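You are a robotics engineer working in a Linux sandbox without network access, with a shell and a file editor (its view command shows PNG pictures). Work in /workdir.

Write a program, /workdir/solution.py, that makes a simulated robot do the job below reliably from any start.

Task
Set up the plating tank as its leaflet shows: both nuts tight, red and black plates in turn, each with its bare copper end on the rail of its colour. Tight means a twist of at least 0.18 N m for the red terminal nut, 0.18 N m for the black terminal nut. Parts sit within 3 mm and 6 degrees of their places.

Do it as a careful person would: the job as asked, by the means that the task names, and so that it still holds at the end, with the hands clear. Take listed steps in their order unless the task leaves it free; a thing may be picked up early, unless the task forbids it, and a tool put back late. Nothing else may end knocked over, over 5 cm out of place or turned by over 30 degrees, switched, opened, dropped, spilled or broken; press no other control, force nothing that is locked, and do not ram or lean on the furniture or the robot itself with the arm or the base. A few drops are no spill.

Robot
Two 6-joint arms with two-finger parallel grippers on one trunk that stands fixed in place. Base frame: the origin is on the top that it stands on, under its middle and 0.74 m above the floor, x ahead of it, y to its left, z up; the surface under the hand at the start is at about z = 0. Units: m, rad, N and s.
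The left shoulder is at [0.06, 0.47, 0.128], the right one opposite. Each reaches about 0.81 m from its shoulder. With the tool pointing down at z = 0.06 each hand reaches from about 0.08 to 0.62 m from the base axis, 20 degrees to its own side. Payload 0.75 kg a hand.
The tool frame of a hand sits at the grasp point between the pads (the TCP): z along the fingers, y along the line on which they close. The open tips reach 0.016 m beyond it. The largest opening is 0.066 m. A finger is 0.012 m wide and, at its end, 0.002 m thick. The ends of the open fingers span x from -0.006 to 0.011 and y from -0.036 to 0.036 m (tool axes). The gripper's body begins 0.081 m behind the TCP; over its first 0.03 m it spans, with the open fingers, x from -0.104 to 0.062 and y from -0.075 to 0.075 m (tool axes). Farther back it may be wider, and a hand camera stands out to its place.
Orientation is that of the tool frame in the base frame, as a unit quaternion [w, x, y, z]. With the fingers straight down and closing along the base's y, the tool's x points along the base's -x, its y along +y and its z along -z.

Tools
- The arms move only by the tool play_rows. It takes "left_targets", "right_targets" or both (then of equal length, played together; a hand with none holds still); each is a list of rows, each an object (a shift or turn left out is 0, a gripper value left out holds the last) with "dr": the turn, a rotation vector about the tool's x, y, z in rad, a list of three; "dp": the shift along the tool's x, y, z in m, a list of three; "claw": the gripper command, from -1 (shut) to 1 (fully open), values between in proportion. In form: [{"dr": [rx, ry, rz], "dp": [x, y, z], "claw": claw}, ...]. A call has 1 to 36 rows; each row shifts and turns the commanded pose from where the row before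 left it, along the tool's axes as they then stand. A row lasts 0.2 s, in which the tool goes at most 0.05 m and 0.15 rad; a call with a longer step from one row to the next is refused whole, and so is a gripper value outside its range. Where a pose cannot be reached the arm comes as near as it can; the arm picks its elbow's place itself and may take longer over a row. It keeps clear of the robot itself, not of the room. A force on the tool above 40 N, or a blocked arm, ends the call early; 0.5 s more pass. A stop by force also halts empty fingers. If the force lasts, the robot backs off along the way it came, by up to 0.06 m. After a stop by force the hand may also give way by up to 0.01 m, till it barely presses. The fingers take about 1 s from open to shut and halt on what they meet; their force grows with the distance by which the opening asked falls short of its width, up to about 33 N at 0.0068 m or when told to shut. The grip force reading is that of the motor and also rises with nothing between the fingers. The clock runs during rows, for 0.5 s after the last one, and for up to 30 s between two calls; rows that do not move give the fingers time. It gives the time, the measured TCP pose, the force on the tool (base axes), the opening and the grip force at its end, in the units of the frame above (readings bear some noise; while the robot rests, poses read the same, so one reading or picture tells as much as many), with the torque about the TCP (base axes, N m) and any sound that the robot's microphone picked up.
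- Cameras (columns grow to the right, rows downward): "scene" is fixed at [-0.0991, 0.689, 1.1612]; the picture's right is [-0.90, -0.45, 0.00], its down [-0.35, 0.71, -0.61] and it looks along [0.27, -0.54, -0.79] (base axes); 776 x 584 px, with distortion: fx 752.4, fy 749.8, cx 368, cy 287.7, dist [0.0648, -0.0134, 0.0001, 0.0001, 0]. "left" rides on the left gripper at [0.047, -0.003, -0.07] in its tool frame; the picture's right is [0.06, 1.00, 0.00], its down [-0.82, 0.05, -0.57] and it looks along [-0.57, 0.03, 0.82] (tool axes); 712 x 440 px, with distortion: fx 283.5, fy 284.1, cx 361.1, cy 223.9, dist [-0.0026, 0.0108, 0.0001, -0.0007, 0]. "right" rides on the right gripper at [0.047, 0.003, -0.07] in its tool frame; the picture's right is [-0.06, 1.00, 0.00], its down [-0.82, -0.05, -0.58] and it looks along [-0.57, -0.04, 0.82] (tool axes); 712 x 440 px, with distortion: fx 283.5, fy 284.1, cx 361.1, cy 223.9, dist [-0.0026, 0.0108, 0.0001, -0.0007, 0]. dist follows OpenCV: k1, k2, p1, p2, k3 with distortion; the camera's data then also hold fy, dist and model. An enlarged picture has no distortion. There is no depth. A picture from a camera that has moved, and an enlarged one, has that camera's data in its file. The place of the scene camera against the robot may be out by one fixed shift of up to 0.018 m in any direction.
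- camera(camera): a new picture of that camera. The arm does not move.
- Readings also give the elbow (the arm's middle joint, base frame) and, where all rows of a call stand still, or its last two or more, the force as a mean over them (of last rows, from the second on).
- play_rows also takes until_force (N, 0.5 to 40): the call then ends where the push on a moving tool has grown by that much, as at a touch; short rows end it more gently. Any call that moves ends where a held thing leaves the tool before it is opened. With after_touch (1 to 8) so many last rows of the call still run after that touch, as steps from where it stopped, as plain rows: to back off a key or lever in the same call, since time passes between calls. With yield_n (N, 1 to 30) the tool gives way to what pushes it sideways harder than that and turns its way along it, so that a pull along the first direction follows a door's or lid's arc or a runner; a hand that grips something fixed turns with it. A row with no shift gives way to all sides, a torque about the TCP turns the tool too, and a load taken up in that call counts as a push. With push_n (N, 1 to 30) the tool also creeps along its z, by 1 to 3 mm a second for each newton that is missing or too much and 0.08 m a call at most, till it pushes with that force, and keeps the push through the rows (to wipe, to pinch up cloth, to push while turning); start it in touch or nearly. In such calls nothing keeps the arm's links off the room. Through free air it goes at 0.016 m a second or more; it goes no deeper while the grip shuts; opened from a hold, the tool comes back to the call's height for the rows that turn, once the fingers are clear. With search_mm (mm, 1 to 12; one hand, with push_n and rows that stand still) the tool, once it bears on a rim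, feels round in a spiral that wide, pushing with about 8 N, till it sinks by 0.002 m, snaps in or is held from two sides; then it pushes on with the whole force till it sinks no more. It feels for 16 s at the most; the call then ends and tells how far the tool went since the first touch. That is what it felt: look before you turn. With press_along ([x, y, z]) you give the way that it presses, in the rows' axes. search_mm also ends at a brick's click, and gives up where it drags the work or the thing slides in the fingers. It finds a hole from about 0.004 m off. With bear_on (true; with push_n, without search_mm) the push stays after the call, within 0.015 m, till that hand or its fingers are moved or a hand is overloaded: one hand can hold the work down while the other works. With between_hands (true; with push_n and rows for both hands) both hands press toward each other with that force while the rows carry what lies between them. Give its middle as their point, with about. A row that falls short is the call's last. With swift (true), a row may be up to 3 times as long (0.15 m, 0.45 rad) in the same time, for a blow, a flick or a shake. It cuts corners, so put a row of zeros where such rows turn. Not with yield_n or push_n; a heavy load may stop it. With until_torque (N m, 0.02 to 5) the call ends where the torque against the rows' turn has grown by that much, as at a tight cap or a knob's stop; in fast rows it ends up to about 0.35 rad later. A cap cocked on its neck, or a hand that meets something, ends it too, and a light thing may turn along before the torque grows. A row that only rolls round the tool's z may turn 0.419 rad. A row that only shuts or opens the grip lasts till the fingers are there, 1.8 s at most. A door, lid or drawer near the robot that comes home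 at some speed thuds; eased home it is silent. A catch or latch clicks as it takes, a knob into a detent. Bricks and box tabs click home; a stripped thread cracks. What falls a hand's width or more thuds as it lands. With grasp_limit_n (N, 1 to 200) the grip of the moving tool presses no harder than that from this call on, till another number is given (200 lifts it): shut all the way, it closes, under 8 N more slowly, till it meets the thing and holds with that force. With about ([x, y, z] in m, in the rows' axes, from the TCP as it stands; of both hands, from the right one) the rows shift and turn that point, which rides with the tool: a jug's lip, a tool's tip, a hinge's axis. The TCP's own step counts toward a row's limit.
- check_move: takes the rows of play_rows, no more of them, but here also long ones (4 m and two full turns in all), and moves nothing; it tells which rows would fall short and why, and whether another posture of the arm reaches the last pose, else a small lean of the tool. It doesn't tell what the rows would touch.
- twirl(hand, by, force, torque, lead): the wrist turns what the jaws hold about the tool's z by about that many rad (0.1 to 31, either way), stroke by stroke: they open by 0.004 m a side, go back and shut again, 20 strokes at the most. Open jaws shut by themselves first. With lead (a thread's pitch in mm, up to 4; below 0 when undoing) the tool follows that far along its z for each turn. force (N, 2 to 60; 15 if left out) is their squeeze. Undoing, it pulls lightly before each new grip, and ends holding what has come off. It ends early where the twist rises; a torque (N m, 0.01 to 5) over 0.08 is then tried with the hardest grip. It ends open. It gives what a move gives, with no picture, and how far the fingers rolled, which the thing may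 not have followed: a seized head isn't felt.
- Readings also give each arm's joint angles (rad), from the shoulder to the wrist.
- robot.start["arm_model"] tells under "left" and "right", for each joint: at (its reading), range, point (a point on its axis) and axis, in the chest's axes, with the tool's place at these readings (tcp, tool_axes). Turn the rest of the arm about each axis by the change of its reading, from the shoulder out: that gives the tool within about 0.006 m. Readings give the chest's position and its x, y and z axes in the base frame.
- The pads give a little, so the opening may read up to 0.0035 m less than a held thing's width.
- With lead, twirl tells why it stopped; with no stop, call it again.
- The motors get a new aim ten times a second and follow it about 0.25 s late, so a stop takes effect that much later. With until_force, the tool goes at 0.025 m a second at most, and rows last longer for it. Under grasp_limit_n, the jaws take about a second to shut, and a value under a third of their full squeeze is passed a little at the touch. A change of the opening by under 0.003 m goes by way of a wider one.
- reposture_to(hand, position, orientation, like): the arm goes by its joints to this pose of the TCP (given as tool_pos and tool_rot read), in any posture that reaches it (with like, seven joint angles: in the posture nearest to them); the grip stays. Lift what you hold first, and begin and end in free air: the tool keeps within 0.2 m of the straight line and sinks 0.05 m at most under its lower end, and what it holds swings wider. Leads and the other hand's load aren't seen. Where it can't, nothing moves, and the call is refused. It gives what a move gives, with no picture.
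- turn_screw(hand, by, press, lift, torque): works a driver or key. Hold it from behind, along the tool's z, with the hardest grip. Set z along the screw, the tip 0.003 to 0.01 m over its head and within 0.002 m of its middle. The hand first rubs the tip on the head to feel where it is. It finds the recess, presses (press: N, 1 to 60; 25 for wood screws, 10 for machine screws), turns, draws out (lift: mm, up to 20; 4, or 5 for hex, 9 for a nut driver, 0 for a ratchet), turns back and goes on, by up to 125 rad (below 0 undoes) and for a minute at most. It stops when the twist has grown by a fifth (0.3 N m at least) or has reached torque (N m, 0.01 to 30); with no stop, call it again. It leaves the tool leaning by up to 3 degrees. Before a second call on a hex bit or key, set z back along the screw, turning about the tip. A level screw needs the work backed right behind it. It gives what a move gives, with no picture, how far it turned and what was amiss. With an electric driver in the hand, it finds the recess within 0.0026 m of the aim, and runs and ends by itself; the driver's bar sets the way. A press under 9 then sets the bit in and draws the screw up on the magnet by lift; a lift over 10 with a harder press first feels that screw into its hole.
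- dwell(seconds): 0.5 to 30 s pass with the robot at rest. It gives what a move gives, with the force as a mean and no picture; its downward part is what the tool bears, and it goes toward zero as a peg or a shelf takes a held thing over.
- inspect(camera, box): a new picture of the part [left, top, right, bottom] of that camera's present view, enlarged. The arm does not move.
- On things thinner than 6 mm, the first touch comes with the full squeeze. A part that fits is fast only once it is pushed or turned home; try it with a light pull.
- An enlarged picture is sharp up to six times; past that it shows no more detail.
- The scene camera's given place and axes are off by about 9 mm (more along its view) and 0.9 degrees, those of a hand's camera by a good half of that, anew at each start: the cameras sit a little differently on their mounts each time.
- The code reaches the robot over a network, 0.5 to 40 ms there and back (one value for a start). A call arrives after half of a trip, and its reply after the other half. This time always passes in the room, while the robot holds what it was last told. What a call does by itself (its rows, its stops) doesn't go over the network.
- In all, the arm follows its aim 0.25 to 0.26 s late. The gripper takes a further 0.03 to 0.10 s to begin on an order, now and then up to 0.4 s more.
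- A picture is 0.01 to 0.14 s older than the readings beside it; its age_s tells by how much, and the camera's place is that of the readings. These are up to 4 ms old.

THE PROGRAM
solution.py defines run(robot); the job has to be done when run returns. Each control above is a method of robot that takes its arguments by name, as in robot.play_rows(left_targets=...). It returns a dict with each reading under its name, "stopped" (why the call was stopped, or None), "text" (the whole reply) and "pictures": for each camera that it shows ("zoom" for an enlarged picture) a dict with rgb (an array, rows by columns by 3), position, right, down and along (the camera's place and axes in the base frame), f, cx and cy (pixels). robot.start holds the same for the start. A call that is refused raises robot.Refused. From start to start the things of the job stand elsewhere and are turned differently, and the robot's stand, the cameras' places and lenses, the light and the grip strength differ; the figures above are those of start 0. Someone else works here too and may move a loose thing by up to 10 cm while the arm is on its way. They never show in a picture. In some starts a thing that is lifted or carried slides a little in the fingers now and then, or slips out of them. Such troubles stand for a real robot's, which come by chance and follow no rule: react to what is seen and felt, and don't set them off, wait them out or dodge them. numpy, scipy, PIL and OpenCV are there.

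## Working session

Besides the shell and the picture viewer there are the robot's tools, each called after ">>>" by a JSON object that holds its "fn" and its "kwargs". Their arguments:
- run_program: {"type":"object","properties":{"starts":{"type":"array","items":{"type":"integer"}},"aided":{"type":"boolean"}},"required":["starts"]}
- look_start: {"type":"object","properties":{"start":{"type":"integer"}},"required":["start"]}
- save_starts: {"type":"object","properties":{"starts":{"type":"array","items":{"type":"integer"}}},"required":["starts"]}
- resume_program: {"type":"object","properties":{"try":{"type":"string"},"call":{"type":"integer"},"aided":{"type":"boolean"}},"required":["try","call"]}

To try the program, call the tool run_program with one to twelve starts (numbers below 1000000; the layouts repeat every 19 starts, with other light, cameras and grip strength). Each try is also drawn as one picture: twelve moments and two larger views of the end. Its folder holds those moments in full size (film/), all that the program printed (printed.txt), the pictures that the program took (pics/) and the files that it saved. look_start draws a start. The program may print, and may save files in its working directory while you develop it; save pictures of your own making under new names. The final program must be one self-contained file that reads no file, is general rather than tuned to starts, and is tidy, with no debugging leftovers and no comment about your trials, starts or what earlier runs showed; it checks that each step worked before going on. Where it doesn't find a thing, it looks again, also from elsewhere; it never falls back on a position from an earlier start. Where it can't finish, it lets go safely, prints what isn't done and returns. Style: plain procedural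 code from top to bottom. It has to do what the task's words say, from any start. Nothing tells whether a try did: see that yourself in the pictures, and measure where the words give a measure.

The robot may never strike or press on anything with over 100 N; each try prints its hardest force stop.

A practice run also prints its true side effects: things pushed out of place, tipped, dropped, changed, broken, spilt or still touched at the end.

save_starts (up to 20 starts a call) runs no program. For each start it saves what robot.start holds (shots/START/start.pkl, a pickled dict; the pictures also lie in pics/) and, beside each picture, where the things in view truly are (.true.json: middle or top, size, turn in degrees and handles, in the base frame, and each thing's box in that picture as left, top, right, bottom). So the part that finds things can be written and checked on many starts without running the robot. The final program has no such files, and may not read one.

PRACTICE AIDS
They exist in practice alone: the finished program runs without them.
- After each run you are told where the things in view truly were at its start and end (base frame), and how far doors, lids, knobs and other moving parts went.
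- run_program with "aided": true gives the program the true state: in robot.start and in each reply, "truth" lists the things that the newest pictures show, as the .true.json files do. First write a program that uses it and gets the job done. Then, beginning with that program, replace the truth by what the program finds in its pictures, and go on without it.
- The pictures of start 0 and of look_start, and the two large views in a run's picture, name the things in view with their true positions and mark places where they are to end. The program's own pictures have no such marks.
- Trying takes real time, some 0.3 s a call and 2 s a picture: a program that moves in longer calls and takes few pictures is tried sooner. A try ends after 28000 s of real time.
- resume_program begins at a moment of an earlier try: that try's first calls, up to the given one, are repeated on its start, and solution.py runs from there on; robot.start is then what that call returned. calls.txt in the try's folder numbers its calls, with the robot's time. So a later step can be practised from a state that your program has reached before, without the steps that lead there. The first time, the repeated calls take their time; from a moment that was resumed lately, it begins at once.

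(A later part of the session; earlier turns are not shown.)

```bash
cd /workdir; cat src/g_setup.py src/h_move.py src/i_look.py
```

```text
# ---------------------------------------------------------------- the things and the robot

RIM = 95.5 * MM


def make_rest(height, yaws, rotation=np.eye(3), height_doubt=0.5, tilt_doubt=0.5, odds=1.0, fallen=False):
    """A way to lie: the origin's height (mm), the yaws to try, and how sure height (mm) and tilt (degrees) are.

    Ways in which only a fallen thing lies are tried when a thing has been looked for in vain, or has been lifted.
    """
    return Record(height=height * MM, yaws=yaws, rotation=rotation, height_doubt=height_doubt, tilt_doubt=tilt_doubt,
                  odds=odds, fallen=fallen)


def make_grasps(pinch, depth, floor, width, gap, yaws, cost=0.0, leans=range(-48, 49, 8), pad=2.5):
    """Ways to pinch a point of a thing (mm), so far from the fingertips and with these no lower than the floor."""
    grasps = []
    for lean in leans:
        point = np.array(pinch, float)
        point[2] = max(point[2], floor + depth * np.cos(lean * DEG) + 8.5 * abs(np.sin(lean * DEG)))
        for yaw in yaws:
            rotation = pointing(yaw * DEG, lean * DEG)
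            grasps.append(Record(tool=pose((point - rotation @ [pad, 0, 15.9 - depth]) * MM, rotation), pinch=point * MM,
                                 width=width * MM, opening=(width + 2 * gap) * MM, lean=lean, yaw=yaw,
                                 cost=cost + min((lean / 25) ** 2, 4)))
    return grasps


# For each kind, in mm: how far it must be lifted to come free; how far over its place it begins to enter, is lined up
# once more, and how far past it it is pressed; how much of its outline a picture must show; how finely it is sought.
LENGTHS = ('lift', 'entry', 'pause', 'past', 'least_seen', 'grain')
# Then the share of its outline that must fit, and the yaws at which it is the same.
KINDS = {
    'tank': ((0, 0, 0, 0, 200, 6), 0.55, [0]),
    'leaflet': ((0, 0, 0, 0, 150, 10), 0.35, [0]),
    'sparger': ((45, 77, 8, 0.5, 200, 4), 0.45, [0]),
    'rail': ((30, 12.5, 0, 2.5, 150, 4), 0.55, [0, 180]),
    'nut': ((25, 2, 0, 3.5, 35, 3), 0.75, range(0, 360, 15)),
    'plate': ((90, 70, 14, 2, 85, 3.5), 0.4, [0]),
    'probe': ((55, 60, 0, 2, 30, 2), 0.55, range(0, 360, 15)),
}


def add_thing(name, kind, shape, rests, grasps=(), place=(0, 0, 0), yaw=0):
    """Lists a thing with its place (mm, degrees) in the tank's frame."""
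    first, (lengths, least_quality, like_yaws) = 2 * ARM_STATES + 6 * len(world.things), KINDS[kind]
    thing = Record(name=name, kind=kind, shape=shape, model=shape, rests=rests, grasps=grasps, least_quality=least_quality,
                   turns=[pose(rotation=rot_z(like * DEG)) for like in like_yaws], round=len(like_yaws) > 2,
                   place=pose(np.array(place) * MM, rot_z(yaw * DEG)), slot=slice(first, first + 6),
                   pose=None, origin=None, hand=None, seated=False, done=False, failures=0, idle=[], turned=0,
                   **dict(zip(LENGTHS, np.array(lengths) * MM)))
    world.things.append(thing)
    return thing


def make_things():
    """Lists the things in the order in which they are sought."""
    world.things, fine, coarse = [], range(0, 360, 4), range(0, 360, 15)
    world.tank = add_thing('tank', 'tank', tank_shape(), [make_rest(95.5, fine, height_doubt=0.3, tilt_doubt=0.1)])

    rests = [make_rest(83, fine, height_doubt=1, tilt_doubt=1.5)]
    rests += [make_rest(7, fine, rot_x(roll * DEG), 6, 6, fallen=True) for roll in (-88, 88)]
    grasps = (make_grasps((0, 0, 19), 8, 9, 7.9, 3.5, (0, 180)) + make_grasps((0, 0, 19), 8, 9.5, 31.6, 4, (90, 270), 0.5)
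              + make_grasps((0, 0, 20), 2, 9.5, 31.6, 4, (90, 270), 12, (-56, -48, 48, 56)))
    for colour, yaw, xs in (('red', 90, (-72, -24, 24, 72)), ('black', -90, (-48, 0, 48))):
        shape = plate_shape(colour)
        for k, x in enumerate(xs):
            add_thing(f'{colour} plate {k + 1}', 'plate', shape, rests, grasps, (x, 0, 5), yaw)

    grasps = [grasp for yaw in coarse for grasp in make_grasps((-88, 0, 109), 10, 98, 14, 5, [yaw], 3 * np.cos(yaw * DEG) ** 2)]
    add_thing('sparger', 'sparger', sparger_shape(), [make_rest(8, fine, height_doubt=4, tilt_doubt=2)], grasps, (0, 0, -79.5))

    rests = [make_rest(8, np.arange(0, 360, 2.4), height_doubt=8, tilt_doubt=5)]
    rests += [make_rest(13, np.arange(0, 360, 2.4), rot_x(90 * DEG), 8, 5, fallen=True)]
    grasps = [grasp for x in (12, -12, 36, -36) for grasp in make_grasps((x, 0, 9), 6, 2.5, 13.6, 4, (0, 180), (x / 30) ** 2)]
    grasps += make_grasps((0, 0, 9), 3, 6, 38.8, 2.3, (90, 270), 3, range(-16, 17, 8))
    grasps += make_grasps((0, 0, 9), 2, 2, 38.8, 2.3, (90, 270), 14, (-56, -48, -40, 40, 48, 56))
    for colour, y in (('red', 50), ('black', -50)):
        add_thing(f'{colour} rail', 'rail', rail_shape(colour), rests, grasps, (0, y, 0))

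    for name, colour, cap, stem, x, y in (('heater', 'orange', 9.9, 7, -107, 0), ('probe', 'green', 7.9, 5, 107, 18),
                                          ('thermometer', 'yellow', 7.4, 3, 107, -18)):
        rests = [make_rest(8, [0], height_doubt=1, tilt_doubt=2), make_rest(cap, fine, rot_y(89 * DEG), 5, 5, fallen=True)]
        # Leaning toward its own side, the camera looks along the stem and sees little of it.
        grasps = (make_grasps((0, 0, 79), 8, 65, 2 * cap, 4, coarse, 0, range(-48, 9, 8))
                  + make_grasps((0, 0, 79), 8, 65, 2 * cap, 4, coarse, 8, range(16, 49, 8))
                  + make_grasps((0, 0, 78), 3, 65, 2 * cap, 4, coarse, 6, (-56, -48)))
        add_thing(name, 'probe', probe_shape(colour, cap, stem), rests, grasps, (x, y, -60))

    world.leaflet = add_thing('leaflet', 'leaflet', leaflet_shape(), [make_rest(3, range(-30, 31, 3), rot_y(30 * DEG), 2, 1)])

    rests = [make_rest(3, [0], height_doubt=5, tilt_doubt=5), make_rest(6, range(0, 360, 30), rot_y(47 * DEG), 4, 6, 0.9),
             make_rest(15, range(0, 360, 30), rot_y(90 * DEG), 4, 5, 0.9),
             make_rest(20, [0], rot_y(180 * DEG), 5, 5, 0.8, fallen=True)]
    world.nut_grasps = (make_grasps((0, 0, 14), 4, 10, 25.6, 4, coarse, leans=[0], pad=0)
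                        + make_grasps((0, 0, 14), 4, 9, 25.6, 4, coarse, 14, leans=[-15, 15]))
    grasps = world.nut_grasps + make_grasps((0, 0, 11.4), 5, 2, 25.6, 4, coarse, 0.2, np.r_[-176:0:8, 8:177:8])
    for colour, y in (('red', 50), ('black', -50)):
        add_thing(f'{colour} nut', 'nut', nut_shape(colour), rests, grasps, (104, y, 11))


def make_arm(name, side, start):
    arm = Record(name=name, side=side, shoulder=np.array([0.06, 0.47 * side, 0.128]), first=ARM_STATES * (side < 0),
                 offset=np.zeros(6), base=np.eye(4), bias=np.zeros(6), held=None, synced=False)
    arm.q = np.delete(start['arm_model'][name]['at'], 2)
    arm.aim, arm.opening = arm.q.copy(), start[name + '_gripper_width']
    picture = start['pictures'][name]
    axes = np.array([picture['right'], picture['down'], picture['along']]).T
    arm.eye = inv(chain(arm, arm.q)[0]) @ pose(picture['position'], cv2.Rodrigues(cv2.Rodrigues(axes)[0])[0])
    arm.home = np.array([0, -0.3, 1.4, 0, 1.75, 0])
    return arm


def set_up(robot):
    world.robot, world.random, world.hands, world.bare, world.slots = robot, np.random.default_rng(0), {}, None, []
    world.arms = [make_arm('left', 1, robot.start), make_arm('right', -1, robot.start)]
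    make_things()
    trunk = make_shape([('grey', lathe(0, 0, [(58, 0), (58, 70)])), ('grey', lathe(0, 0, [(30, 70), (30, 600)], 10))], step=10)
    foot = make_shape([('grey', lathe(0, 0, [(100, 0), (100, 15), (60, 50), (60, 130)], 24))], step=10)
    world.stands = [('trunk', trunk, np.eye(4))] + [('foot', foot, pose(arm.shoulder * [1, 1, 0])) for arm in world.arms]
    doubt = np.r_[0.025, 0.02, 0.025, 0.045, 0.04, 0.04, [2 * MM] * 3, [0.25 * DEG] * 3, [4.5 * MM] * 3, [0.4 * DEG] * 3]
    world.covariance = np.diag(np.r_[doubt, doubt, np.zeros(6 * len(world.things))] ** 2)


# ---------------------------------------------------------------- moving

CRUISE = 0.15
WIDE_OPEN = 66 * MM
# The hand behind the fingers: their runner, the camera, the bracket opposite and the wrist.
BODY = [('blind', corners) for corners in (box(-31, 27, -75, 75, -106, -79), box(27, 62, -14, 14, -92, -68),
                                           box(-112, -31, -25, 25, -134, -88), box(-48, 48, -48, 48, -230, -106))]


def take_in(reply):
    """Notes the joint readings, refined by the tool's position, the openings and the torques about the vertical."""
    for arm in world.arms:
        q = np.delete(reply[arm.name + '_joint angles'], 2)
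        tool, motion = chain(arm, q)
        shifts = motion[:3] + np.cross(motion[3:].T, tool[:3, 3]).T
        arm.q = q + np.linalg.pinv(shifts) @ (reply[arm.name + '_tool_pos'] - tool[:3, 3])
        arm.opening, arm.twist = reply[arm.name + '_gripper_width'], reply[arm.name + '_torque'][2]


def aim_for(arm, q, heading=0):
    """The aim that brings the soft joints to readings q: ahead of their sag, and of their friction where they move."""
    reach = abs(0.306 * np.sin(q[1] + 0.196) + FOREARM * np.sin(q[1] + q[2]))
    sag, friction = np.array([0, 50 * reach - 5, 11, 0, 0, 0]), np.array([5.3, 27 * reach, 8.5, 1.3, 2.5, 4])
    return q + arm.bias + (friction * heading - sag) / 1000


def lose_aim(arm):
    arm.aim, arm.synced = aim_for(arm, arm.q), False


def command(arm, control, **arguments):
    """Calls one of the robot's controls for an arm; a stop or a refusal is a trouble."""
    try:
        reply = control(**arguments)
        take_in(reply)
        why = reply['stopped']
    except world.robot.Refused as refusal:
        why = str(refusal)
    if why:
        lose_aim(arm)
        raise Trouble(f'the {arm.name} arm was stopped ({why})')


def sync(arm):
    """Sets the arm's aim outright: rows only shift it, and a stop leaves it unknown."""
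    arm.bias = np.zeros(6)
    arm.aim, arm.synced = aim_for(arm, arm.q), True
    tool = chain(arm, arm.aim)[0]
    turn = Rotation.from_matrix(tool[:3, :3]).as_quat()
    command(arm, world.robot.reposture_to, hand=arm.name, position=tool[:3, 3].tolist(),
            orientation=np.roll(turn, 1).tolist(), like=np.insert(arm.aim, 2, 0).tolist())


def play(arm, rows):
    for first in range(0, len(rows), 36):
        command(arm, world.robot.play_rows, **{arm.name + '_targets': rows[first:first + 36]})


def rows_to(arm, aim):
    """The rows that take the arm's aim to these joint angles; a mere roll may go faster."""
    turn = 0.14 if (aim != arm.aim)[:5].any() else 0.36
    for count in range(1 + int(abs(aim - arm.aim).max() / turn), 200):
        tools = [chain(arm, q)[0] for q in np.linspace(arm.aim, aim, count + 1)]
        steps = [between(a, b).round(9) for a, b in zip(tools, tools[1:])]
        if all(norm(step[:3]) < 0.04 and norm(step[3:]) < turn for step in steps):
            break
    arm.aim = aim
    return [{'dp': step[:3].tolist(), 'dr': step[3:].tolist()} for step in steps]


def follow(arm, path, gain=0.6, start=None):
    """Leads the joint readings along a path, and learns a share of what they miss its end by."""
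    rows, wanted, heading = [], arm.q if start is None else start, np.zeros(6)
    for q in path:
        moves = abs(q - wanted) > [0.0008, 0.0015, 0.0015, 0.0015, 0.0015, 0.0015]
        heading, wanted = np.where(moves, np.sign(q - wanted), heading), np.where(moves, q, wanted)
        rows += rows_to(arm, aim_for(arm, wanted, heading))
    play(arm, rows + [{}] * (len(rows) > 2 or start is not None))
    DEBUG('follow', arm.name, (arm.q - wanted) * 1000, heading, arm.bias * 1000)
    miss = between(tool_pose(arm, wanted), tool_pose(arm))
    if norm(miss[:3]) > 30 * MM or norm(miss[3:5]) > 0.1 or abs(miss[5]) > 0.5:
        lose_aim(arm)
        raise Trouble(f'the {arm.name} arm did not get where it was sent')
    step = gain * (wanted - arm.q)
    arm.bias = arm.bias + step / max(abs(step).max() / 0.02, 1)


def joints_for(arm, tool):
    q = joints(arm, tool)
    if q is None:
        raise Trouble(f'a pose is out of the {arm.name} arm\'s reach')
    return q


def astray(arm, tool):
    """How far the fingertips, or the corners of what they hold, are beside where this tool pose would put them."""
    points = apply(arm.held.pose, arm.held.shape.corners) if arm.held else np.array(box(-0.02, 0.02, -0.02, 0.02, 0, 0.016))
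    return norm((apply(tool_pose(arm), points) - apply(tool, points)) * [1, 1, 0.3], axis=1).max()


def settle(arm, tool, within=0.7 * MM):
    """Brings the tool to a nearby pose, by as many small corrections as the soft joints need."""
    goal = joints_for(arm, tool)
    for attempt in range(7):
        if astray(arm, tool) < within * (1 + attempt / 8):
            break
        follow(arm, np.linspace(arm.q, goal, 2 + int(astray(arm, tool) / 0.01))[1:])
    DEBUG('settle', attempt, astray(arm, tool) * 1000)


def column(arm, tool, height, start=None):
    """The joint readings from a tool pose straight up by a height, or as far as the arm reaches."""
    path = [joints_for(arm, tool) if start is None else start]
    path += [joints(arm, raised(tool, h), -0.04) for h in np.linspace(0, height, 2 + int(height / 0.01))[1:]]
    return path[:[q is None for q in path + [None]].index(True)]


def rise(arm, height):
    follow(arm, column(arm, tool_pose(arm), height, arm.q))


def descend(arm, tool, height, within):
    """Goes over a tool pose and then straight down to a height over it."""
    drop = tool_pose(arm)[2, 3] - tool[2, 3] - height
    if drop > 3 * MM:
        follow(arm, column(arm, raised(tool, height), drop)[::-1])
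    settle(arm, raised(tool, height), within)


def lower(arm, tool, height):
    """Comes straight down to a pose from a height over it, pushing a few newtons at most; tells the height left."""
    free_bias = arm.bias
    for step in [*np.linspace(height, 0, 2 + int(height / 0.004))[1:], 0, 0]:
        follow(arm, [joints_for(arm, raised(tool, step))], gain=0.5)
        arm.bias = np.clip(arm.bias, free_bias - 0.008, free_bias + 0.008)
        left = tool_pose(arm)[2, 3] - tool[2, 3]
        DEBUG('lower', step * 1000, (tool_pose(arm)[:3, 3] - raised(tool, step)[:3, 3]) * 1000)
        if left - step > 6 * MM or (step == 0 and left < 1 * MM):
            break
    if left > 1 * MM:
        arm.bias = free_bias
    play(arm, rows_to(arm, aim_for(arm, arm.q)))
    return left


def grip(arm, opening):
    play(arm, [{'claw': float(np.clip((opening + 0.5 * MM) / (33 * MM) - 1, -1, 1)) if opening else -1.0}, {}])


def hand_solids(opening):
    key = round(opening / MM)
    if key not in world.hands:
        world.hands[key] = make_shape(finger_solids(key, (-6, 11)) + BODY, step=50).solids
    return world.hands[key]


def obstacles(but=None):
    """Points on the edges of all known things and stands."""
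    placed = [(thing.shape, world_pose(thing)) for thing in known_things() if thing.hand is None and thing is not but]
    placed += [(shape, there) for kind, shape, there in world.stands]
    leaflet = [apply(there, [(0, y, z) for y in np.arange(-0.2, 0.21, 0.02) for z in np.arange(0.02, 0.3, 0.02)])
               for shape, there in placed if shape is world.leaflet.shape]
    return np.vstack([apply(there, shape.points) for shape, there in placed] + leaflet)


def gaps(solids, placed, points):
    """For each solid: about how far the nearest of the points is, up to 30 mm."""
    local, found = apply(inv(placed), points[norm(points - placed[:3, 3], axis=1) < 0.28]), []
    for solid in solids:
        near = local[((local > solid.corners.min(0) - 0.03) & (local < solid.corners.max(0) + 0.03)).all(1)]
        found.append((near @ solid.planes[:, :3].T + solid.planes[:, 3]).max(1).min(initial=0.03))
    return np.array(found)


def lowest(arm, tool):
    """The lowest corner of the hand and its load at a tool pose."""
    corners = apply(tool, np.vstack([solid.corners for solid in hand_solids(arm.opening)]
                                    + ([apply(arm.held.pose, arm.held.shape.corners)] if arm.held else [])))
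    return corners[corners[:, 2].argmin()]


def headroom(arm, tool):
    return max(CRUISE - lowest(arm, tool)[2], 0)


def lifted(arm, q):
    """The joints with the arm swung up at the shoulder till the hand and its load pass over everything."""
    q = q.copy()
    for _ in range(3):
        low = lowest(arm, tool_pose(arm, q))
        q[1] -= max(CRUISE - low[2], 0) / max(norm((low - arm.shoulder)[:2]), 0.2)
    return q


def route(arm, start, goal):
    return [lifted(arm, q) for q in np.linspace(start, goal, 2 + int(abs(goal - start).max() / 0.06))]


def room_along(arm, path):
    points = obstacles()
    points = points[points[:, 2] > CRUISE - 0.015]
    tools = [tool_pose(arm, q) for q in path]
    room = [gaps(hand_solids(arm.opening), tool, points).min() for tool in tools]
    return min(room + [gaps(arm.held.shape.solids, tool @ arm.held.pose, points).min() for tool in tools if arm.held])


def leave(arm):
    if not arm.synced or abs(arm.bias).max() > 0.02:
        follow(arm, [lifted(arm, arm.q)])
        sync(arm)


def park(arm):
    if abs(arm.q - arm.home).max() > 0.1:
        leave(arm)
        follow(arm, route(arm, arm.q, arm.home))


def travel(arm, goal):
    """Goes up, over and down to these joint readings, with the other arm out of the way."""
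    park(world.arms[arm.side > 0])
    leave(arm)
    path = route(arm, arm.q, goal)
    if room_along(arm, path) < 0.012:
        detours = [route(arm, arm.q, via) + route(arm, via, goal) for via in
                   (np.r_[(arm.q[0] + goal[0]) / 2, arm.home[1:5], roll] for roll in (arm.q[5], goal[5]))]
        path = max([path] + detours, key=lambda candidate: room_along(arm, candidate))
    for k in range(6):
        world.covariance[arm.first + k, arm.first + k] += 0.001 ** 2 * norm(goal - arm.q)
    follow(arm, path + [goal])


# ---------------------------------------------------------------- looking about

# Where the left camera goes to see the table: x, y, z, yaw and lean (degrees). The right one mirrors it.
SURVEY = [(0.28, 0.03, 0.42, -90, 22), (0.29, 0.2, 0.43, -90, 17), (0.31, 0.37, 0.44, -90, 17), (0.33, 0.53, 0.44, 90, 17)]
AHEAD = 0.2, 0.2, 0.42, -20, 48


def view_from(arm, spot, shake=0, crop=NEAR_BOX):
    """A picture from a spot, changed by as much of the shake as the arm reaches."""
    for share in (1, 0.5, 0):
        x, y, z, yaw, lean = np.add(spot, share * shake)
        rotation = pointing(yaw * arm.side * DEG, lean * DEG)
        tool = pose([x, y * arm.side, z] - rotation @ arm.eye[:3, 3], rotation)
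        if joints(arm, tool, 0.1) is not None:
            break
    travel(arm, joints_for(arm, tool))
    return take_view(arm, crop)


def view_of(arm, point, distance, crop=NEAR_BOX):
    """A picture of a point from a distance, from one of the sides that the arm reaches easily."""
    choices = []
    for yaw in range(0, 360, 20):
        for lean in (10, 20, 30, 40):
            rotation = pointing(yaw * DEG, lean * DEG)
            sight = rotation @ rot_y(-14 * DEG)[:, 2]
            q = joints(arm, pose(point - distance * sight - rotation @ arm.eye[:3, 3], rotation), 0.1)
            if q is not None and q[2] > 0.6:
                choices.append((abs(lean - 15) / 15 + abs(q - arm.q).max() / 3 + world.random.random(), q))
    for cost, q in sorted(choices, key=lambda choice: choice[0]):
        if room_along(arm, [lifted(arm, q)]) > 0.02:
            travel(arm, lifted(arm, q))
            return take_view(arm, crop)
    raise Trouble(f'the {arm.name} camera cannot be brought over a place')


def confirm(views, thing):
    """Refines a thing's place from pictures, or drops it if none of them shows the thing there."""
    loosen(thing, spread(1, 0.5))
    if not sum(track(view, thing, tries=2) for view in views):
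        thing.pose = None


def survey():
    """Looks the whole table over, drops the places that no longer hold and searches for what is missing."""
    views, shake = [], world.random.uniform(-1, 1, 5) * [0.02, 0.04, 0.01, 30, 6] * (world.bare is not None)
    for arm in world.arms:
        if not arm.held:
            grip(arm, WIDE_OPEN)
        views += [view_from(arm, spot, shake) for spot in SURVEY]
        if world.bare is None:
            calibrate_eye(views[-len(SURVEY):])
        if world.leaflet.pose is None and arm.side > 0:
            views.append(view_from(arm, AHEAD, crop=WIDE_BOX))
    if world.tank.pose is not None:
        confirm(views, world.tank)
    if world.tank.pose is None and not detect(views, world.tank, world.tank.rests):
        raise Trouble('the tank is not to be seen')
    for arm in world.arms[::-1]:
        views.append(view_of(arm, world.tank.pose[:3, 3], 0.33))
        track(views[-1], world.tank, tries=8)
    for thing in world.things:
        if thing.grasps and not thing.done and not thing.hand:
            if thing.pose is None and thing.origin is not None:
                set_pose(thing, thing.place, spread(2, 2), seated=True)
            if thing.pose is not None:
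                confirm(views, thing)
    find_things(views)
    map_table(views)
```

```bash
cd /workdir; cat src/j_plan.py src/k_steps.py
```

```text
# ---------------------------------------------------------------- planning

def by_trunk(arm, tool):
    """How near the trunk's axis the arm passes on its way from the shoulder to the wrist."""
    start, way = arm.shoulder[:2], (tool[:3, 3] - HAND * tool[:3, 2] - arm.shoulder)[:2]
    return norm(start + way * np.clip(-(start @ way) / (way @ way), 0, 1))


def strain(arm, tool, height):
    """The cost of a tool pose, and of the same a height over it, for an arm's reach."""
    low = joints(arm, tool, 0.08) if tool[2, 2] < -0.5 and abs(tool[2, 1]) < 0.25 else None
    high = None if low is None or by_trunk(arm, tool) < 0.115 else joints(arm, raised(tool, height), 0.08)
    bend = 0 if high is None else min(low[2], high[2])
    return np.inf if bend < 0.5 else (max(0.85 - bend, 0, low[2] - 2.1) / 0.3) ** 2 + 20 * tool[2, 1] ** 2


def crowding(tool, opening, points):
    """The cost of how near the hand comes to the table and to these points."""
    solids = hand_solids(opening)
    room = gaps(solids, tool, points) / MM
    height = np.array([(solid.corners @ tool[2, :3]).min() + tool[2, 3] for solid in solids]) / MM
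    tips = min(room[[0, 2]].min(), 12 if height[[0, 2]].min() > -3 else -3)
    others = np.delete(np.minimum(room, height - 6), [0, 2]).min() - 3
    return sum((max(12 - gap, 0) / 6) ** 2 + 8 * max(1.5 - gap, 0) for gap in (tips, others))


def around(points, there):
    return points[norm(points - there[:3, 3], axis=1) < 0.35]


def holds(thing, there, height, grasps):
    """The cheapest first: (cost, arm, grasp) for having a thing in hand at a pose and up to a height over it."""
    points, found = around(obstacles(thing), there), {}
    for arm in world.arms:
        for index, grasp in enumerate(grasps):
            tool = there @ grasp.tool
            cost = grasp.cost + strain(arm, tool, height) + thing.failures * world.random.random()
            key = arm.name, grasp.lean if thing.round else index
            limit = found[key][0] if key in found else 50
            if cost < limit:
                cost += crowding(tool, grasp.opening, points)
            if cost < limit:
                found[key] = cost, arm, grasp
    return sorted(found.values(), key=lambda hold: hold[0])


def best_move(thing, choices, goal, height, points, limit=80, slacks=((0, 0),)):
    """Of these holds, the cheapest with which the arm also has the thing at the goal; None if there is none.

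    The slacks, each (degrees, mm), say how far tipped and how far over the goal the thing may be let go.
    """
    points, best = around(points, goal), None
    for cost, arm, grasp in choices:
        for tilt, drop in slacks:
            tipped = pose(grasp.pinch) @ twist([0, 0, drop * MM, *grasp.tool[:3, 1] * tilt * DEG]) @ pose(-grasp.pinch)
            for turn in thing.turns:
                total, tool = cost + abs(tilt) / 8 + drop / 3, goal @ turn @ tipped @ grasp.tool
                if total < limit:
                    total += strain(arm, tool, height - drop * MM)
                if total < limit:
                    total += crowding(tool, grasp.opening, points)
                if total < limit:
                    limit, best = total, Record(cost=total, arm=arm, grasp=grasp, turn=turn @ tipped, drop=drop * MM, spot=None)
    return best


def final_grasps(thing):
    """The grasps fit for the last move: a nut is held along its axis, the sparger with its ring in the camera's view."""
    if thing.kind == 'nut':
        return world.nut_grasps
    return [grasp for grasp in thing.grasps if thing.kind != 'sparger' or abs(np.cos(grasp.yaw * DEG)) < 0.6]


def direct_move(thing, choices, place):
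    slacks = [(0, drop) for drop in ((0, 8, 16, 24) if thing.kind == 'probe' else (0,))]
    return best_move(thing, choices, world.tank.pose @ place, thing.entry + 12 * MM, obstacles(thing), slacks=slacks)


def free_spots(thing, rest, points):
    """Poses in a rest on the bare table, or in the rack's empty slots, each with the room around it."""
    if thing.kind == 'plate' and tilt_of(pose(rotation=rest.rotation)) == 0:
        return [(1, slot @ pose(rotation=rot_z(yaw))) for slot in world.slots for yaw in (0, np.pi)
                if all(norm(world_pose(other)[:3, 3] - slot[:3, 3]) > 0.015 for other in known_things())]
    bare, edges = world.bare.copy(), thing.shape.points @ rest.rotation.T
    taken = np.rint((points[points[:, 2] < CRUISE] - CELLS[0, 0])[:, :2] / CELL).astype(int)
    bare[tuple(np.clip(taken, 0, np.array(bare.shape) - 1).T)] = False
    room = cv2.distanceTransform(np.pad(bare[1:-1, 1:-1], 1).astype('u1'), cv2.DIST_L2, 3) * CELL
    footprint = np.unique((edges * [1, 1, 0] / CELL / 2).round(), axis=0) * CELL * 2
    middles, spots = CELLS[::3, ::3][room[::3, ::3] > 0] - UP * edges[:, 2].min(), []
    for yaw in np.arange(0, 360, 15 if len(rest.yaws) > 1 else 360) * DEG:
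        cells = np.rint((middles[:, None] + footprint @ rot_z(yaw).T - CELLS[0, 0])[..., :2] / CELL).astype(int)
        cells = np.clip(cells, 0, np.array(bare.shape) - 1)
        least = room[cells[..., 0], cells[..., 1]].min(1)
        spots += [(gap, pose(middle, rot_z(yaw) @ rest.rotation)) for gap, middle in zip(least, middles) if gap > 12 * MM]
    return spots


def relay_move(thing, rest, first, last, limit):
    """The cheapest move with one of the first holds to a spot where one of the last can take the thing anew; or None."""
    points, ranked, best = obstacles(thing), [], None
    arms = [[arm for arm in world.arms if any(hold[1] is arm for hold in choices)] for choices in (first, last)]
    for gap, spot in free_spots(thing, rest, points):
        middle = apply(spot, thing.grasps[0].pinch)[:2]
        far = sum((max(min(norm(middle - arm.shoulder[:2]) for arm in able) - 0.47, 0) / 0.04) ** 2 for able in arms)
        cost = (max(0.03 - gap, 0) / 0.01) ** 2 + (max(0.18 - norm(middle), 0) / 0.04) ** 2
        ranked.append((far + cost + 4 * world.random.random(), cost, spot))
    slacks = [(tilt, 0) for tilt in ((0, -16, 16) if thing.kind == 'nut' and rest is thing.rests[0] else (0,))]
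    for rank, cost, spot in sorted(ranked, key=lambda entry: entry[0])[:100]:
        move = best_move(thing, first, spot, thing.lift, points, limit - cost - last[0][0] - 1, slacks)
        onward = move and best_move(thing, last, spot, thing.lift, points, limit - cost - move.cost - 1)
        if onward:
            best, limit = move, move.cost + onward.cost + cost
            best.cost, best.spot, best.onward = limit, spot, onward
    return best


def plan(thing):
    """The next move of a thing: to its place or, where no arm and grasp serve both ends, to a spot on the way."""
    def choices(grasps):
        if thing.hand:
            fit = any((grasp.lean, grasp.yaw) == (thing.hand.grasp.lean, thing.hand.grasp.yaw) for grasp in grasps)
            return [(0, thing.hand, thing.hand.grasp)] if fit or grasps is thing.grasps else []
        return holds(thing, world_pose(thing), thing.lift, grasps)

    move = direct_move(thing, choices(final_grasps(thing)), thing.place)
    if move is None or move.cost > 12:
        first = choices(thing.grasps)
        last = holds(thing, world.tank.pose @ thing.place, thing.entry + 12 * MM, final_grasps(thing))
        if first and last and thing.kind != 'probe':
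            move = relay_move(thing, thing.rests[0], first, last, move.cost - 6 if move else 80) or move
        if first and last and thing.kind == 'nut' and tilt_of(world_pose(thing)) > 30 * DEG:
            righting = sorted(((grasp.cost + 8, arm, grasp) for arm in world.arms for grasp in thing.grasps
                               if abs(grasp.lean) <= 48 and grasp.yaw == 0), key=lambda hold: hold[0])
            for rest in thing.rests[1:3]:
                move = relay_move(thing, rest, first, righting, move.cost - 6 if move else 80) or move
    if move is None:
        raise Trouble(f'no arm can bring the {thing.name} to its place')
    return move


def share_places(plates):
    """Gives like plates their places so that as many as possible are within the reach of one arm."""
    places = [plate.place for plate in plates]
    costs = np.full((len(plates), len(plates)), 100.0)
    for row, plate in enumerate(plates):
        choices = [] if plate.pose is None else holds(plate, world_pose(plate), plate.lift, plate.grasps)
        for col, place in enumerate(places):
            move = direct_move(plate, choices, place)
            costs[row, col] = move.cost if move else 100
    for row, col in zip(*linear_sum_assignment(costs ** 2)):
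        plates[row].place = places[col]


# ---------------------------------------------------------------- picking and putting

def pinch_frame(grasp):
    return pose(grasp.pinch, grasp.tool[:3, :3])


def play_in_pads(thing, grasp, shift_mm, turn_deg, squared=0.1):
    """The covariance of a held thing that may slide and swivel between the pads, and hardly move across them."""
    frame, spin = adjoint(pinch_frame(grasp)), 1 if thing.kind == 'sparger' else squared
    return frame @ spread(shift_mm * np.array([1, squared, 1]), turn_deg * np.array([squared, 1, spin])) @ frame.T


def take_hold(thing, arm, grasp):
    """Notes a thing as held: the pads have centred and squared it."""
    meant = inv(grasp.tool) @ pinch_frame(grasp)
    off = between(meant, inv(tool_pose(arm)) @ thing.pose @ pinch_frame(grasp)) * [1, 0, 1, 0, 1, thing.kind == 'sparger']
    set_pose(thing, meant @ twist(off) @ inv(pinch_frame(grasp)), play_in_pads(thing, grasp, 1.5, 2, 0.3), hand=arm)
    arm.held, arm.grasp = thing, grasp


def better(fit, best):
    """Whether a fit under a looser prior is so much better that the thing must have moved."""
    if best.surprise > 16:
        return merit(fit) > 0.9 * merit(best)
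    return merit(fit) > 1.2 * merit(best) and fit.support > 1.1 * best.support and fit.quality > best.quality + 0.08


def sight(view, thing, doubts, least_quality):
    """Updates a thing from a picture, with the least of these added doubts that lets it fit well; tells if it did.

    Just where it is expected, a smaller share of its outline is proof enough.
    """
    covariance, best = world.covariance, None
    for level, doubt in enumerate(doubts):
        world.covariance = covariance.copy()
        loosen(thing, doubt)
        fit = measure(view, thing, tries=3 * level)
        DEBUG("sight", thing.name, level, fit.quality, fit.seen, fit.support, fit.surprise, (getattr(fit, 'delta', np.zeros(6))*1000).round(1), (np.sqrt(np.diag(fit.covariance))*1000).round())
        if best is None or (better(fit, best) and fit.quality > least_quality):
            best, loosened = fit, world.covariance
        if (best.quality > (0.65 if thing is world.tank else 0.8) and best.surprise < 16) or fit.shown < thing.least_seen / 3:
            break
    found = best.quality > 0.7 * least_quality and best.seen > thing.least_seen / 3 and merit(best) > 0
    world.covariance = loosened if found else covariance
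    if found:
        absorb(best, best.jacobian, best.covariance)
    return found or (thing is world.tank and best.shown < thing.least_seen)


def sight_still(view, thing, touched=False):
    """Updates a thing that should be lying still; it is lost if the picture does not show it near its place."""
    scale = np.array([1, 1, 1 if touched else 0.25])
    turning = {'nut': 4, 'tank': 0.5}.get(thing.kind, 1) * scale[[2, 2, 0]]
    doubts = [upright_doubt(thing.pose, shift * scale, turn * turning) for shift, turn in ((0.2, 0.15), (2, 1), (5, 3))]
    if not sight(view, thing, doubts, 0.45):
        thing.pose = None
        raise Trouble(f'the {thing.name} is not where it was')


def note_lost(arm):
    arm.held.pose = arm.held.hand = None
    arm.held = None


def sight_held(view, arm):
    """Updates the held thing, which may have slid in the fingers or out of them."""
    thing, grasp = arm.held, arm.grasp
    if arm.opening < 2 * MM:
        note_lost(arm)
        raise Trouble(f'the {thing.name} has slipped out of the fingers')
    doubts = [play_in_pads(thing, grasp, *doubt) for doubt in ((0.4, 0.6, 0.2), (2, 4, 0.4), (5, 12, 0.3))]
    if not sight(view, thing, doubts, 0.45):
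        raise Trouble(f'the {thing.name} does not show in the fingers as it should')
    slid = between(pinch_frame(grasp), grasp.tool @ thing.pose @ pinch_frame(grasp))
    DEBUG('slid', slid * 1000)
    if norm(slid[:3]) > 5 * MM or norm(slid[3:5]) > 8 * DEG:
        arm.grasp = Record(**{**vars(grasp), 'tool': inv(thing.pose)})
        raise Trouble(f'the {thing.name} has slid in the fingers')


def over_top(thing, there, tool):
    """How far over a tool pose the fingertips are clear of a thing's top."""
    return apply(there, thing.shape.corners)[:, 2].max() - apply(tool, box(-0.006, 0.011, 0, 0, 0.016, 0.016))[:, 2].min() + 0.005


def pinch(thing, arm, grasp):
    """Brings the open fingers round a thing, looking at it on the way down, and shuts them on it."""
    grip(arm, grasp.opening)
    tool = world_pose(thing) @ grasp.tool
    clear = over_top(thing, world_pose(thing), tool)
    travel(arm, column(arm, tool, max(headroom(arm, tool), clear + 0.06))[-1])
    sight_still(take_view(arm), thing)
    for height in (clear + 0.03, clear):
        descend(arm, world_pose(thing) @ grasp.tool, height, 1.5 * MM)
        sight_still(take_view(arm), thing)
    settle(arm, raised(world_pose(thing) @ grasp.tool, clear), 1 * MM)
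    if lower(arm, world_pose(thing) @ grasp.tool, clear) > 3 * MM:
        raise Trouble(f'the fingers were held up over the {thing.name}')
    shut(thing, arm, grasp)


def shut(thing, arm, grasp):
    grip(arm, 0)
    DEBUG('gripped', thing.name, arm.opening * 1000, grasp.width * 1000, between(world_pose(thing) @ grasp.tool, tool_pose(arm)) * 1000, DEV.last[arm.name + '_finger_force'])
    if not -3.5 * MM < arm.opening - grasp.width < 1.5 * MM:
        raise Trouble(f'the fingers did not close on the {thing.name}')


def pick(thing, arm, grasp):
    pinch(thing, arm, grasp)
    thing.pose = thing.origin = world_pose(thing)
    if thing.kind == 'plate' and not thing.seated and tilt_of(thing.origin) < 10 * DEG:
        world.slots.append(thing.origin)
    take_hold(thing, arm, grasp)
    rise(arm, thing.lift)
    rise(arm, headroom(arm, tool_pose(arm)))
    sight_held(take_view(arm), arm)


def target_of(thing, move):
    return (world.tank.pose @ thing.place if move.spot is None else move.spot) @ move.turn


def tool_for(thing, move):
    return pose(move.nudge) @ target_of(thing, move) @ inv(thing.pose)


def check_aim(thing, move):
    """Looks at the held thing and at what it is to go into."""
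    view = take_view(move.arm)
    sight_held(view, move.arm)
    if move.spot is None:
        sight_still(view, world.tank)


def line_up(thing, move, height):
    """Brings the held thing to a height over its target, till a picture shows it in line."""
    for attempt in range(4):
        descend(move.arm, tool_for(thing, move), height, 0.6 * MM)
        check_aim(thing, move)
        DEBUG('line_up', thing.name, height * 1000, astray(move.arm, raised(tool_for(thing, move), height)) * 1000)
        if astray(move.arm, raised(tool_for(thing, move), height)) < 0.9 * MM:
            return


def bring(thing, move, carry):
    """Carries the held thing to its target and lowers it till it stands; tells how far over the target that is."""
    arm = move.arm
    entry = thing.entry - move.drop if move.spot is None or thing.kind in STANDS else 4 * MM
    if carry:
        tool = tool_for(thing, move)
        travel(arm, column(arm, tool, max(headroom(arm, tool), entry + 0.04))[-1])
        check_aim(thing, move)
        if headroom(arm, tool) > entry + 0.06 or thing.kind == 'nut':
            descend(arm, tool_for(thing, move), entry + 0.025, 2 * MM)
            check_aim(thing, move)
    height = entry + 6 * MM
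    line_up(thing, move, height)
    if thing.pause and entry > thing.pause:
        left = lower(arm, raised(tool_for(thing, move), thing.pause), height - thing.pause)
        if left > 3 * MM:
            return left + thing.pause
        height = thing.pause
        line_up(thing, move, height)
    past = 8 * MM if move.spot is not None else 0 if move.drop else thing.past
    return lower(arm, raised(tool_for(thing, move), -past), height + past) - past


def put(thing, move):
    """Lowers the held thing into its target; where it jams, it is lifted and tried again a little to one side."""
    for attempt in range(5):
        move.nudge = rot_z(2.2 * attempt) @ [1.2 * MM * (attempt > 1), 0, 0]
        left = bring(thing, move, carry=attempt == 0)
        DEBUG('left', thing.name, left * 1000, between(target_of(thing, move), world_pose(thing)) * 1000)
        if left < (2.5 * MM if move.spot is None and thing.kind in ('sparger', 'nut') else 5 * MM):
            return
        rise(move.arm, max(thing.entry + 12 * MM - left, 8 * MM))
    raise Trouble(f'the {thing.name} does not go in')


def note_put(thing, move):
    """Notes the held thing as standing where it has been put."""
    there, move.arm.held = raised(world_pose(thing), -move.drop), None
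    if move.spot is None:
        set_pose(thing, inv(world.tank.pose) @ there, spread(1, 1.5), seated=True)
    else:
        set_pose(thing, move.spot @ move.turn if thing.kind != 'nut' else move.spot, spread(3, 4))


def let_go(thing, arm, grasp):
    """Opens the fingers, takes them up and looks at where the thing has come to rest."""
    grip(arm, grasp.opening)
    rise(arm, max(over_top(thing, world_pose(thing), tool_pose(arm)), 0) + 0.03)
    view = take_view(arm)
    rise(arm, headroom(arm, tool_pose(arm)))
    if thing.seated:
        sight_still(view, world.tank)
    sight_still(view, thing, touched=True)
```

```bash
cd /workdir; cat src/l_nuts.py src/m_job.py z_dev.py z_e8.py z_res.py lg.sh ed.py
```

```text
# ---------------------------------------------------------------- tightening

THREAD = 6 * MM
PITCH = 1 * MM
NOTCH = 4 * DEG
TIGHT = 0.18


def nut_height(nut):
    """How far a nut on its stud is over the start of the thread."""
    return np.clip((inv(world.tank.pose @ nut.place) @ world_pose(nut))[2, 3], -THREAD, 0)


def on_stud(thing):
    if thing.kind != 'nut' or thing.hand:
        return False
    off = inv(world.tank.pose @ thing.place) @ world_pose(thing)
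    return norm(off[:2, 3]) < 7 * MM and abs(off[2, 3]) < 12 * MM and tilt_of(off) < 20 * DEG


def centre_on_stud(nut, height, turn=np.eye(4)):
    set_pose(nut, raised(nut.place, height) @ turn, spread([0.3, 0.3, 0.7], 0.5), seated=True)


def sweep(nut, arm, grasp, height):
    """The longest clockwise stroke that there is room for, at a height over the nut's place: first turn and joints."""
    there = raised(world.tank.pose @ nut.place, height)
    points, strokes = around(obstacles(nut), there), [[]]
    for angle in np.arange(0, -4 * np.pi, -NOTCH):
        turn = pose(rotation=rot_z(angle))
        tool = there @ turn @ grasp.tool
        q = joints(arm, tool, 0.15)
        free = q is not None and q[2] > (0.75 if grasp.lean else 0.5) and gaps(hand_solids(grasp.opening)[4:], tool, points).min() > 12 * MM
        if not free or (strokes[-1] and abs(q - strokes[-1][-1][1]).max() > 0.3):
            strokes.append([])
        if free:
            strokes[-1].append((turn, q))
    longest = max(strokes, key=len)
    if len(longest) < 8:
        raise Trouble(f'there is no room to turn the {nut.name}')
    turns, path = zip(*longest)
    return turns[0], np.array(path)


def roll(arm, path):
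    """Follows a stroke; one that only rolls the hand needs no steps between its ends."""
    follow(arm, path[1:] if np.ptp(path[:, 4]) > 0.01 else [np.r_[path[0, :5], path[-1, 5]]], 0, path[0])


def turn_nut(nut, arm, grasp, path, careful):
    """One stroke with the gripped nut, in short steps once it resists; tells the steps made and the twists felt."""
    path, at, twists = path + arm.q - path[0], 0, []
    while at < len(path) - 1 and len(twists) < 7 and max(twists, default=0) < TIGHT + 0.12:
        if not twists:
            anchor = tool_pose(arm) @ inv(grasp.tool)
        part = path[at:at + (2 if careful else 11)]
        roll(arm, part)
        at += len(part) - 1
        felt = arm.twist - np.median(nut.idle or [arm.twist])
        drift = norm((tool_pose(arm) @ inv(grasp.tool) - anchor)[:2, 3])
        careful = careful or felt > 0.08 or drift > 5 * MM
        (twists if careful else nut.idle).append(felt if careful else arm.twist)
        DEBUG('turn', at, arm.twist * 1000, felt * 1000, drift * 1000, arm.opening * 1000, (inv(world.tank.pose) @ tool_pose(arm))[:3, 3] * 1000)
        if careful and (drift > 1.8 * MM or twists[-1] < max(twists) - 0.1):
            break
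    return at, twists


def tighten(nut, arm, grasp):
    """Turns a nut, gripped on its stud, down stroke by stroke till the wrist feels it tight."""
    limit, peaks, careful = nut.turned + 70, [], bool(nut.idle)
    turn, path = sweep(nut, arm, grasp, 0)
    while nut.turned < limit and len(peaks) < 8:
        at, twists = turn_nut(nut, arm, grasp, path, careful)
        nut.turned, careful = nut.turned + max(at * NOTCH, 0.5), max(twists, default=0) > 0.08
        if max(twists, default=0) > 0.125:
            peaks.append(np.mean(sorted(twists)[-2:]))
        grip(arm, grasp.opening)
        follow(arm, [path[at]])
        roll(arm, path[at::-1])
        centre_on_stud(nut, max(nut_height(nut) - at * NOTCH * PITCH / (2 * np.pi), -THREAD), turn)
        view = take_view(arm)
        sight_still(view, world.tank)
        if not sight(view, nut, [spread(0.2, 0.2)], 0.45):
            nut.pose = None
            raise Trouble(f'the {nut.name} is off its stud')
        height = nut_height(nut)
        DEBUG('stroke', nut.name, nut.turned, height * 1000, nut.pose[:3, 3] * 1000, np.array(peaks) * 1000)
        if sum(peak > TIGHT + 0.04 for peak in peaks) > 1 or (len(peaks) > 5 and max(peaks) > TIGHT + 0.01):
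            if max(-height, nut.turned * PITCH / (2 * np.pi)) < 0.7 * THREAD:
                raise Trouble(f'the {nut.name} binds before it is down')
            return
        turn, path = sweep(nut, arm, grasp, height)
        settle(arm, tool_pose(arm, path[0]))
        shut(nut, arm, grasp)
    raise Trouble(f'the {nut.name} does not come tight')


# ---------------------------------------------------------------- the job

# The leaflet's steps: the things whose names end so.
STEPS = ['sparger', 'rail', 'nut', 'red plate', 'black plate', 'heater', 'probe', 'thermometer']
# How far (mm) a part may be seen off its place; those that studs and holes locate can only be far off, or not at all.
ALLOWED = {'sparger': 2, 'plate': 2.6, 'rail': 3.5, 'probe': 3.5, 'nut': 4}


def check_place(thing):
    """Notes a thing as set up if it is seen at its place."""
    places = [raised(thing.place, -THREAD * (thing.kind == 'nut')) @ turn for turn in thing.turns]
    place = min(places, key=lambda place: norm(between(place, thing.pose)[3:]))
    off = between(place, thing.pose)
    shift = norm(off[:3] + np.cross(off[3:], thing.shape.corners.mean(0))) / MM
    turn = norm(off[3:5] if thing.round else off[4:] if thing.kind == 'rail' else off[3:]) / DEG
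    DEBUG('placed', thing.name, shift, turn, between(thing.place, thing.pose) * 1000)
    if shift > min(ALLOWED[thing.kind] + 0.4 * thing.failures, max(ALLOWED[thing.kind], 3)) or turn > 5:
        raise Trouble(f'the {thing.name} is {shift:.1f} mm and {turn:.0f} degrees off its place')
    thing.done, thing.pose = True, thing.pose if thing.kind in ('sparger', 'plate') else place
    world.tank.model = tank_shape([part for part in world.things if part.done])


def advance(thing):
    """Takes a thing one move nearer to its place."""
    CHECKPOINT(thing.name)
    move = plan(thing)
    DEBUG('plan', thing.name, move.arm.name, move.grasp.lean, move.grasp.yaw, move.cost, 'direct' if move.spot is None else move.spot[:3, 3] * 1000)
    screwing = thing.kind == 'nut' and move.spot is None
    if screwing:
        move.turn = sweep(thing, move.arm, move.grasp, 0)[0]
    if on_stud(thing):
        centre_on_stud(thing, nut_height(thing), move.turn)
        pinch(thing, move.arm, move.grasp)
    else:
        if not thing.hand:
            pick(thing, move.arm, move.grasp)
        put(thing, move)
        note_put(thing, move)
        thing.idle, thing.turned = [], 0
    if screwing:
        CHECKPOINT(thing.name + ' on stud')
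        tighten(thing, move.arm, move.grasp)
    let_go(thing, move.arm, move.grasp)
    if move.spot is None:
        check_place(thing)


def back_off():
    """Takes both hands up out of the work; fingers that grip something standing open a little first."""
    for arm in world.arms:
        if arm.held and arm.opening < 2 * MM:
            note_lost(arm)
        if headroom(arm, tool_pose(arm)) > 0.01:
            if not arm.held and arm.opening > 2 * MM:
                grip(arm, arm.opening + 6 * MM)
            rise(arm, headroom(arm, tool_pose(arm)))


def attempt(action, *arguments):
    """Does something; after a trouble it says so and backs off. Tells whether all went well."""
    for count, step in enumerate([lambda: action(*arguments)] + [back_off] * 3):
        try:
            step()
            return count == 0
        except Trouble as trouble:
            print(f'Trouble: {trouble}.')
            DEBUG('TROUBLE', str(trouble))
    return False


def next_of(things):
    """Of a step's things, the one in hand, or else the easiest to take."""
    def hardness(thing):
        choices = holds(thing, world_pose(thing), thing.lift, thing.grasps)
        return min(choices[0][0] if choices else 99, 99) // 4 + thing.failures - 20 * apply(world_pose(thing), (0, 0, 0))[2]

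    return next((thing for thing in things if thing.hand), None) or min(things, key=hardness)


def do_step(things):
    """Sets up the things of one step, with a look round whenever one is missing; tells whether that worked."""
    doubtful = False
    for _ in range(8 + 2 * len(things)):
        waiting = [thing for thing in things if not thing.done]
        if not waiting or sum(thing.failures for thing in waiting) > 6:
            break
        if doubtful or any(thing.pose is None for thing in waiting + [world.tank]):
            attempt(survey)
        found = [thing for thing in waiting if thing.pose is not None and world.tank.pose is not None]
        if not found:
            print(f'The {"tank" if world.tank.pose is None else waiting[0].name} is not to be seen.')
            waiting[0].failures += 2
            continue
        if found[0].kind == 'plate' and not any(thing.hand or thing.seated for thing in found):
            share_places(waiting)
        thing = next_of(found)
        failed = not attempt(advance, thing)
        thing.failures += failed
        doubtful = failed and thing.failures > 1 and not thing.hand
    return all(thing.done for thing in things)


def put_back(arm):
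    """Returns what a hand holds to where it was picked up."""
    thing = arm.held
    move = Record(arm=arm, grasp=arm.grasp, turn=np.eye(4), drop=0, spot=thing.origin)
    put(thing, move)
    note_put(thing, move)
    let_go(thing, arm, move.grasp)


def run(robot):
    set_up(robot)
    parts = [thing for thing in world.things if thing.grasps]
    for step in STEPS:
        if not do_step([thing for thing in parts if thing.name.rstrip(' 1234').endswith(step)]):
            break
    for arm in world.arms:
        if arm.held:
            attempt(put_back, arm)
        attempt(park, arm)
    undone = [thing.name for thing in parts if not thing.done]
    print('Not done: ' + ', '.join(undone) + '.' if undone else 'The tank is set up.')
import pickle, time, os, copy
np.set_printoptions(precision=4, suppress=True, linewidth=200)
LOGF=None; DEV=Record(calls=0,t=0,pics=0)
def DEBUG(tag,*a):
    global LOGF
    if LOGF is None: LOGF=open('debug.txt','w',buffering=1)
    print(tag,*[(np.round(x,2) if np.ndim(x)==0 else np.round(x,1)) if not isinstance(x,str) else x for x in a],file=LOGF)
class Counter:
    def __init__(s,r): s.r=r; s.start=r.start; s.Refused=r.Refused
    def __getattr__(s,n):
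        def call(**k):
            out=getattr(s.r,n)(**k); DEV.calls+=1; DEV.t=out.get('t',DEV.t); DEV.last=out
            if out.get('stopped'): DEBUG('STOP',n,DEV.calls,out['text'][:300])
            return out
        return call
def STATE():
    ix=lambda x,L: None if x is None else [x is y for y in L].index(True)
    return dict(cov=world.covariance.astype('f8'),slots=list(world.slots),stands=[(k,s.corners,m) for k,s,m in world.stands[3:]],
      things=[dict(pose=t.pose,hand=ix(t.hand,world.arms),seated=t.seated,done=t.done,place=t.place,origin=t.origin,failures=t.failures,idle=list(t.idle),turned=t.turned) for t in world.things],
      arms=[{k:(ix(v,world.things) if k=='held' else v) for k,v in vars(a).items()} for a in world.arms],bare=None if world.bare is None else np.packbits(world.bare),calls=DEV.calls)
def RESTORE(S):
    world.covariance=S['cov'].copy(); world.slots=list(S['slots']); world.stands=world.stands[:3]+[(k,make_shape([('white',c/MM)]),m) for k,c,m in S['stands']]
    world.bare=None if S['bare'] is None else np.unpackbits(S['bare'])[:CELLS[...,0].size].reshape(CELLS.shape[:2])>0
    for t,d in zip(world.things,S['things']):
        vars(t).update(d); t.hand=None if d['hand'] is None else world.arms[d['hand']]
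    for a,d in zip(world.arms,S['arms']):
        vars(a).update(d); a.held=None if d['held'] is None else world.things[d['held']]
    DEV.calls=S['calls']; key=tuple(t.name for t in world.things if t.done)
    if key!=getattr(world,'mkey',None) or True: world.tank.model=tank_shape([t for t in world.things if t.done]); world.mkey=key
def CHECKPOINT(name):
    DEBUG('=====',name,'call',DEV.calls,'t',DEV.t,'cpu',time.process_time()); os.makedirs('st',exist_ok=True); pickle.dump(STATE(),open(f'st/c{DEV.calls}.pkl','wb'))
_take_view=take_view
def take_view(arm,crop=WIDE_BOX):
    v=_take_view(arm,crop); DEV.pics+=1; os.makedirs('st',exist_ok=True); DEBUG('view',DEV.pics,arm.name,'call',DEV.calls,tool_pose(arm)[:3,3]*1000)
    pickle.dump(dict(S=STATE(),arm=arm.name,q=v.q,opening=arm.opening,f=v.f,c=v.centre,png=cv2.imencode('.png',v.image.astype('u1'))[1]),open(f'st/v{DEV.pics}.pkl','wb'))
    return v
_run=run
def run(robot):
    _run(Counter(robot)); DEBUG('END','t',DEV.t,'cpu',time.process_time())
    for arm in world.arms:
        if not arm.held and world.tank.pose is not None:
            attempt(grip,arm,WIDE_OPEN); attempt(view_of,arm,world.tank.pose[:3,3],0.3); attempt(park,arm)
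def resume(robot,run,f):
    c=Counter(robot); c.start=pickle.load(open('/workdir/shots/0/start.pkl','rb')); set_up(c)
    S=pickle.load(open(f'/workdir/runs/{run}/st/{f}.pkl','rb')); RESTORE(S.get('S',S)); take_in(robot.start); DEV.last=robot.start
    return {t.name:t for t in world.things}
def rd(arm,tag):
    r=DEV.last; n=arm.name
    DEBUG(tag,'t',r['t'],'q5',arm.q[5],'lag',(arm.q[5]-arm.aim[5])*1000,'tool',(inv(world.tank.pose)@tool_pose(arm))[:3,3]*1000,'F',np.array(r[n+'_wrist_force']),'Tz',r[n+'_torque'][2]*1000,'w',arm.opening*1000,'gf',r[n+'_finger_force'],str(r.get('stopped')),*[l for l in r['text'].split('\n') if 'sound' in l or 'hear' in l])
#!/bin/bash
# lg.sh run pattern-from count [extra-tags]: log lines from the first match
f=$(ls -d /workdir/runs/*_start$1 | tail -1)/debug.txt; [[ $1 == *_* ]] && f=/workdir/runs/$1/debug.txt
n=$(grep -nE "$2" $f | sed -n "${5:-1}p" | cut -d: -f1)
tail -n +$n $f | grep -E "^(=====|plan|left|placed|TROUBLE|STOP|gripped|view|stroke|END${4:+|$4})" | head -${3:-30} | sed -E 's/ +/ /g; s/\[ /[/g' | cut -c1-${W:-140}
def sub(f,a,b,n=1):
    f=f if '.' in f else __import__('glob').glob(f'/workdir/src/{f}_*.py')[0]
    s=open(f).read(); assert a in s,(f,a); open(f,'w').write(s.replace(a,b) if n==0 else s.replace(a,b,n))
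def redef(f,name,text):
    """replace a top-level def"""
    import re
    f=f if '.' in f else __import__('glob').glob(f'/workdir/src/{f}_*.py')[0]
    s=open(f).read(); m=re.search(r'^def %s\(.*?(?=^\S|\Z)'%name,s,re.S|re.M)
    m=re.compile(r'^def %s\([^\n]*\n(?:(?:[ \t][^\n]*)?\n)*'%name,re.M).search(s); assert m,name
    open(f,'w').write(s[:m.start()]+(text.strip('\n')+'\n\n\n' if text.strip() else '')+s[m.end():])
```

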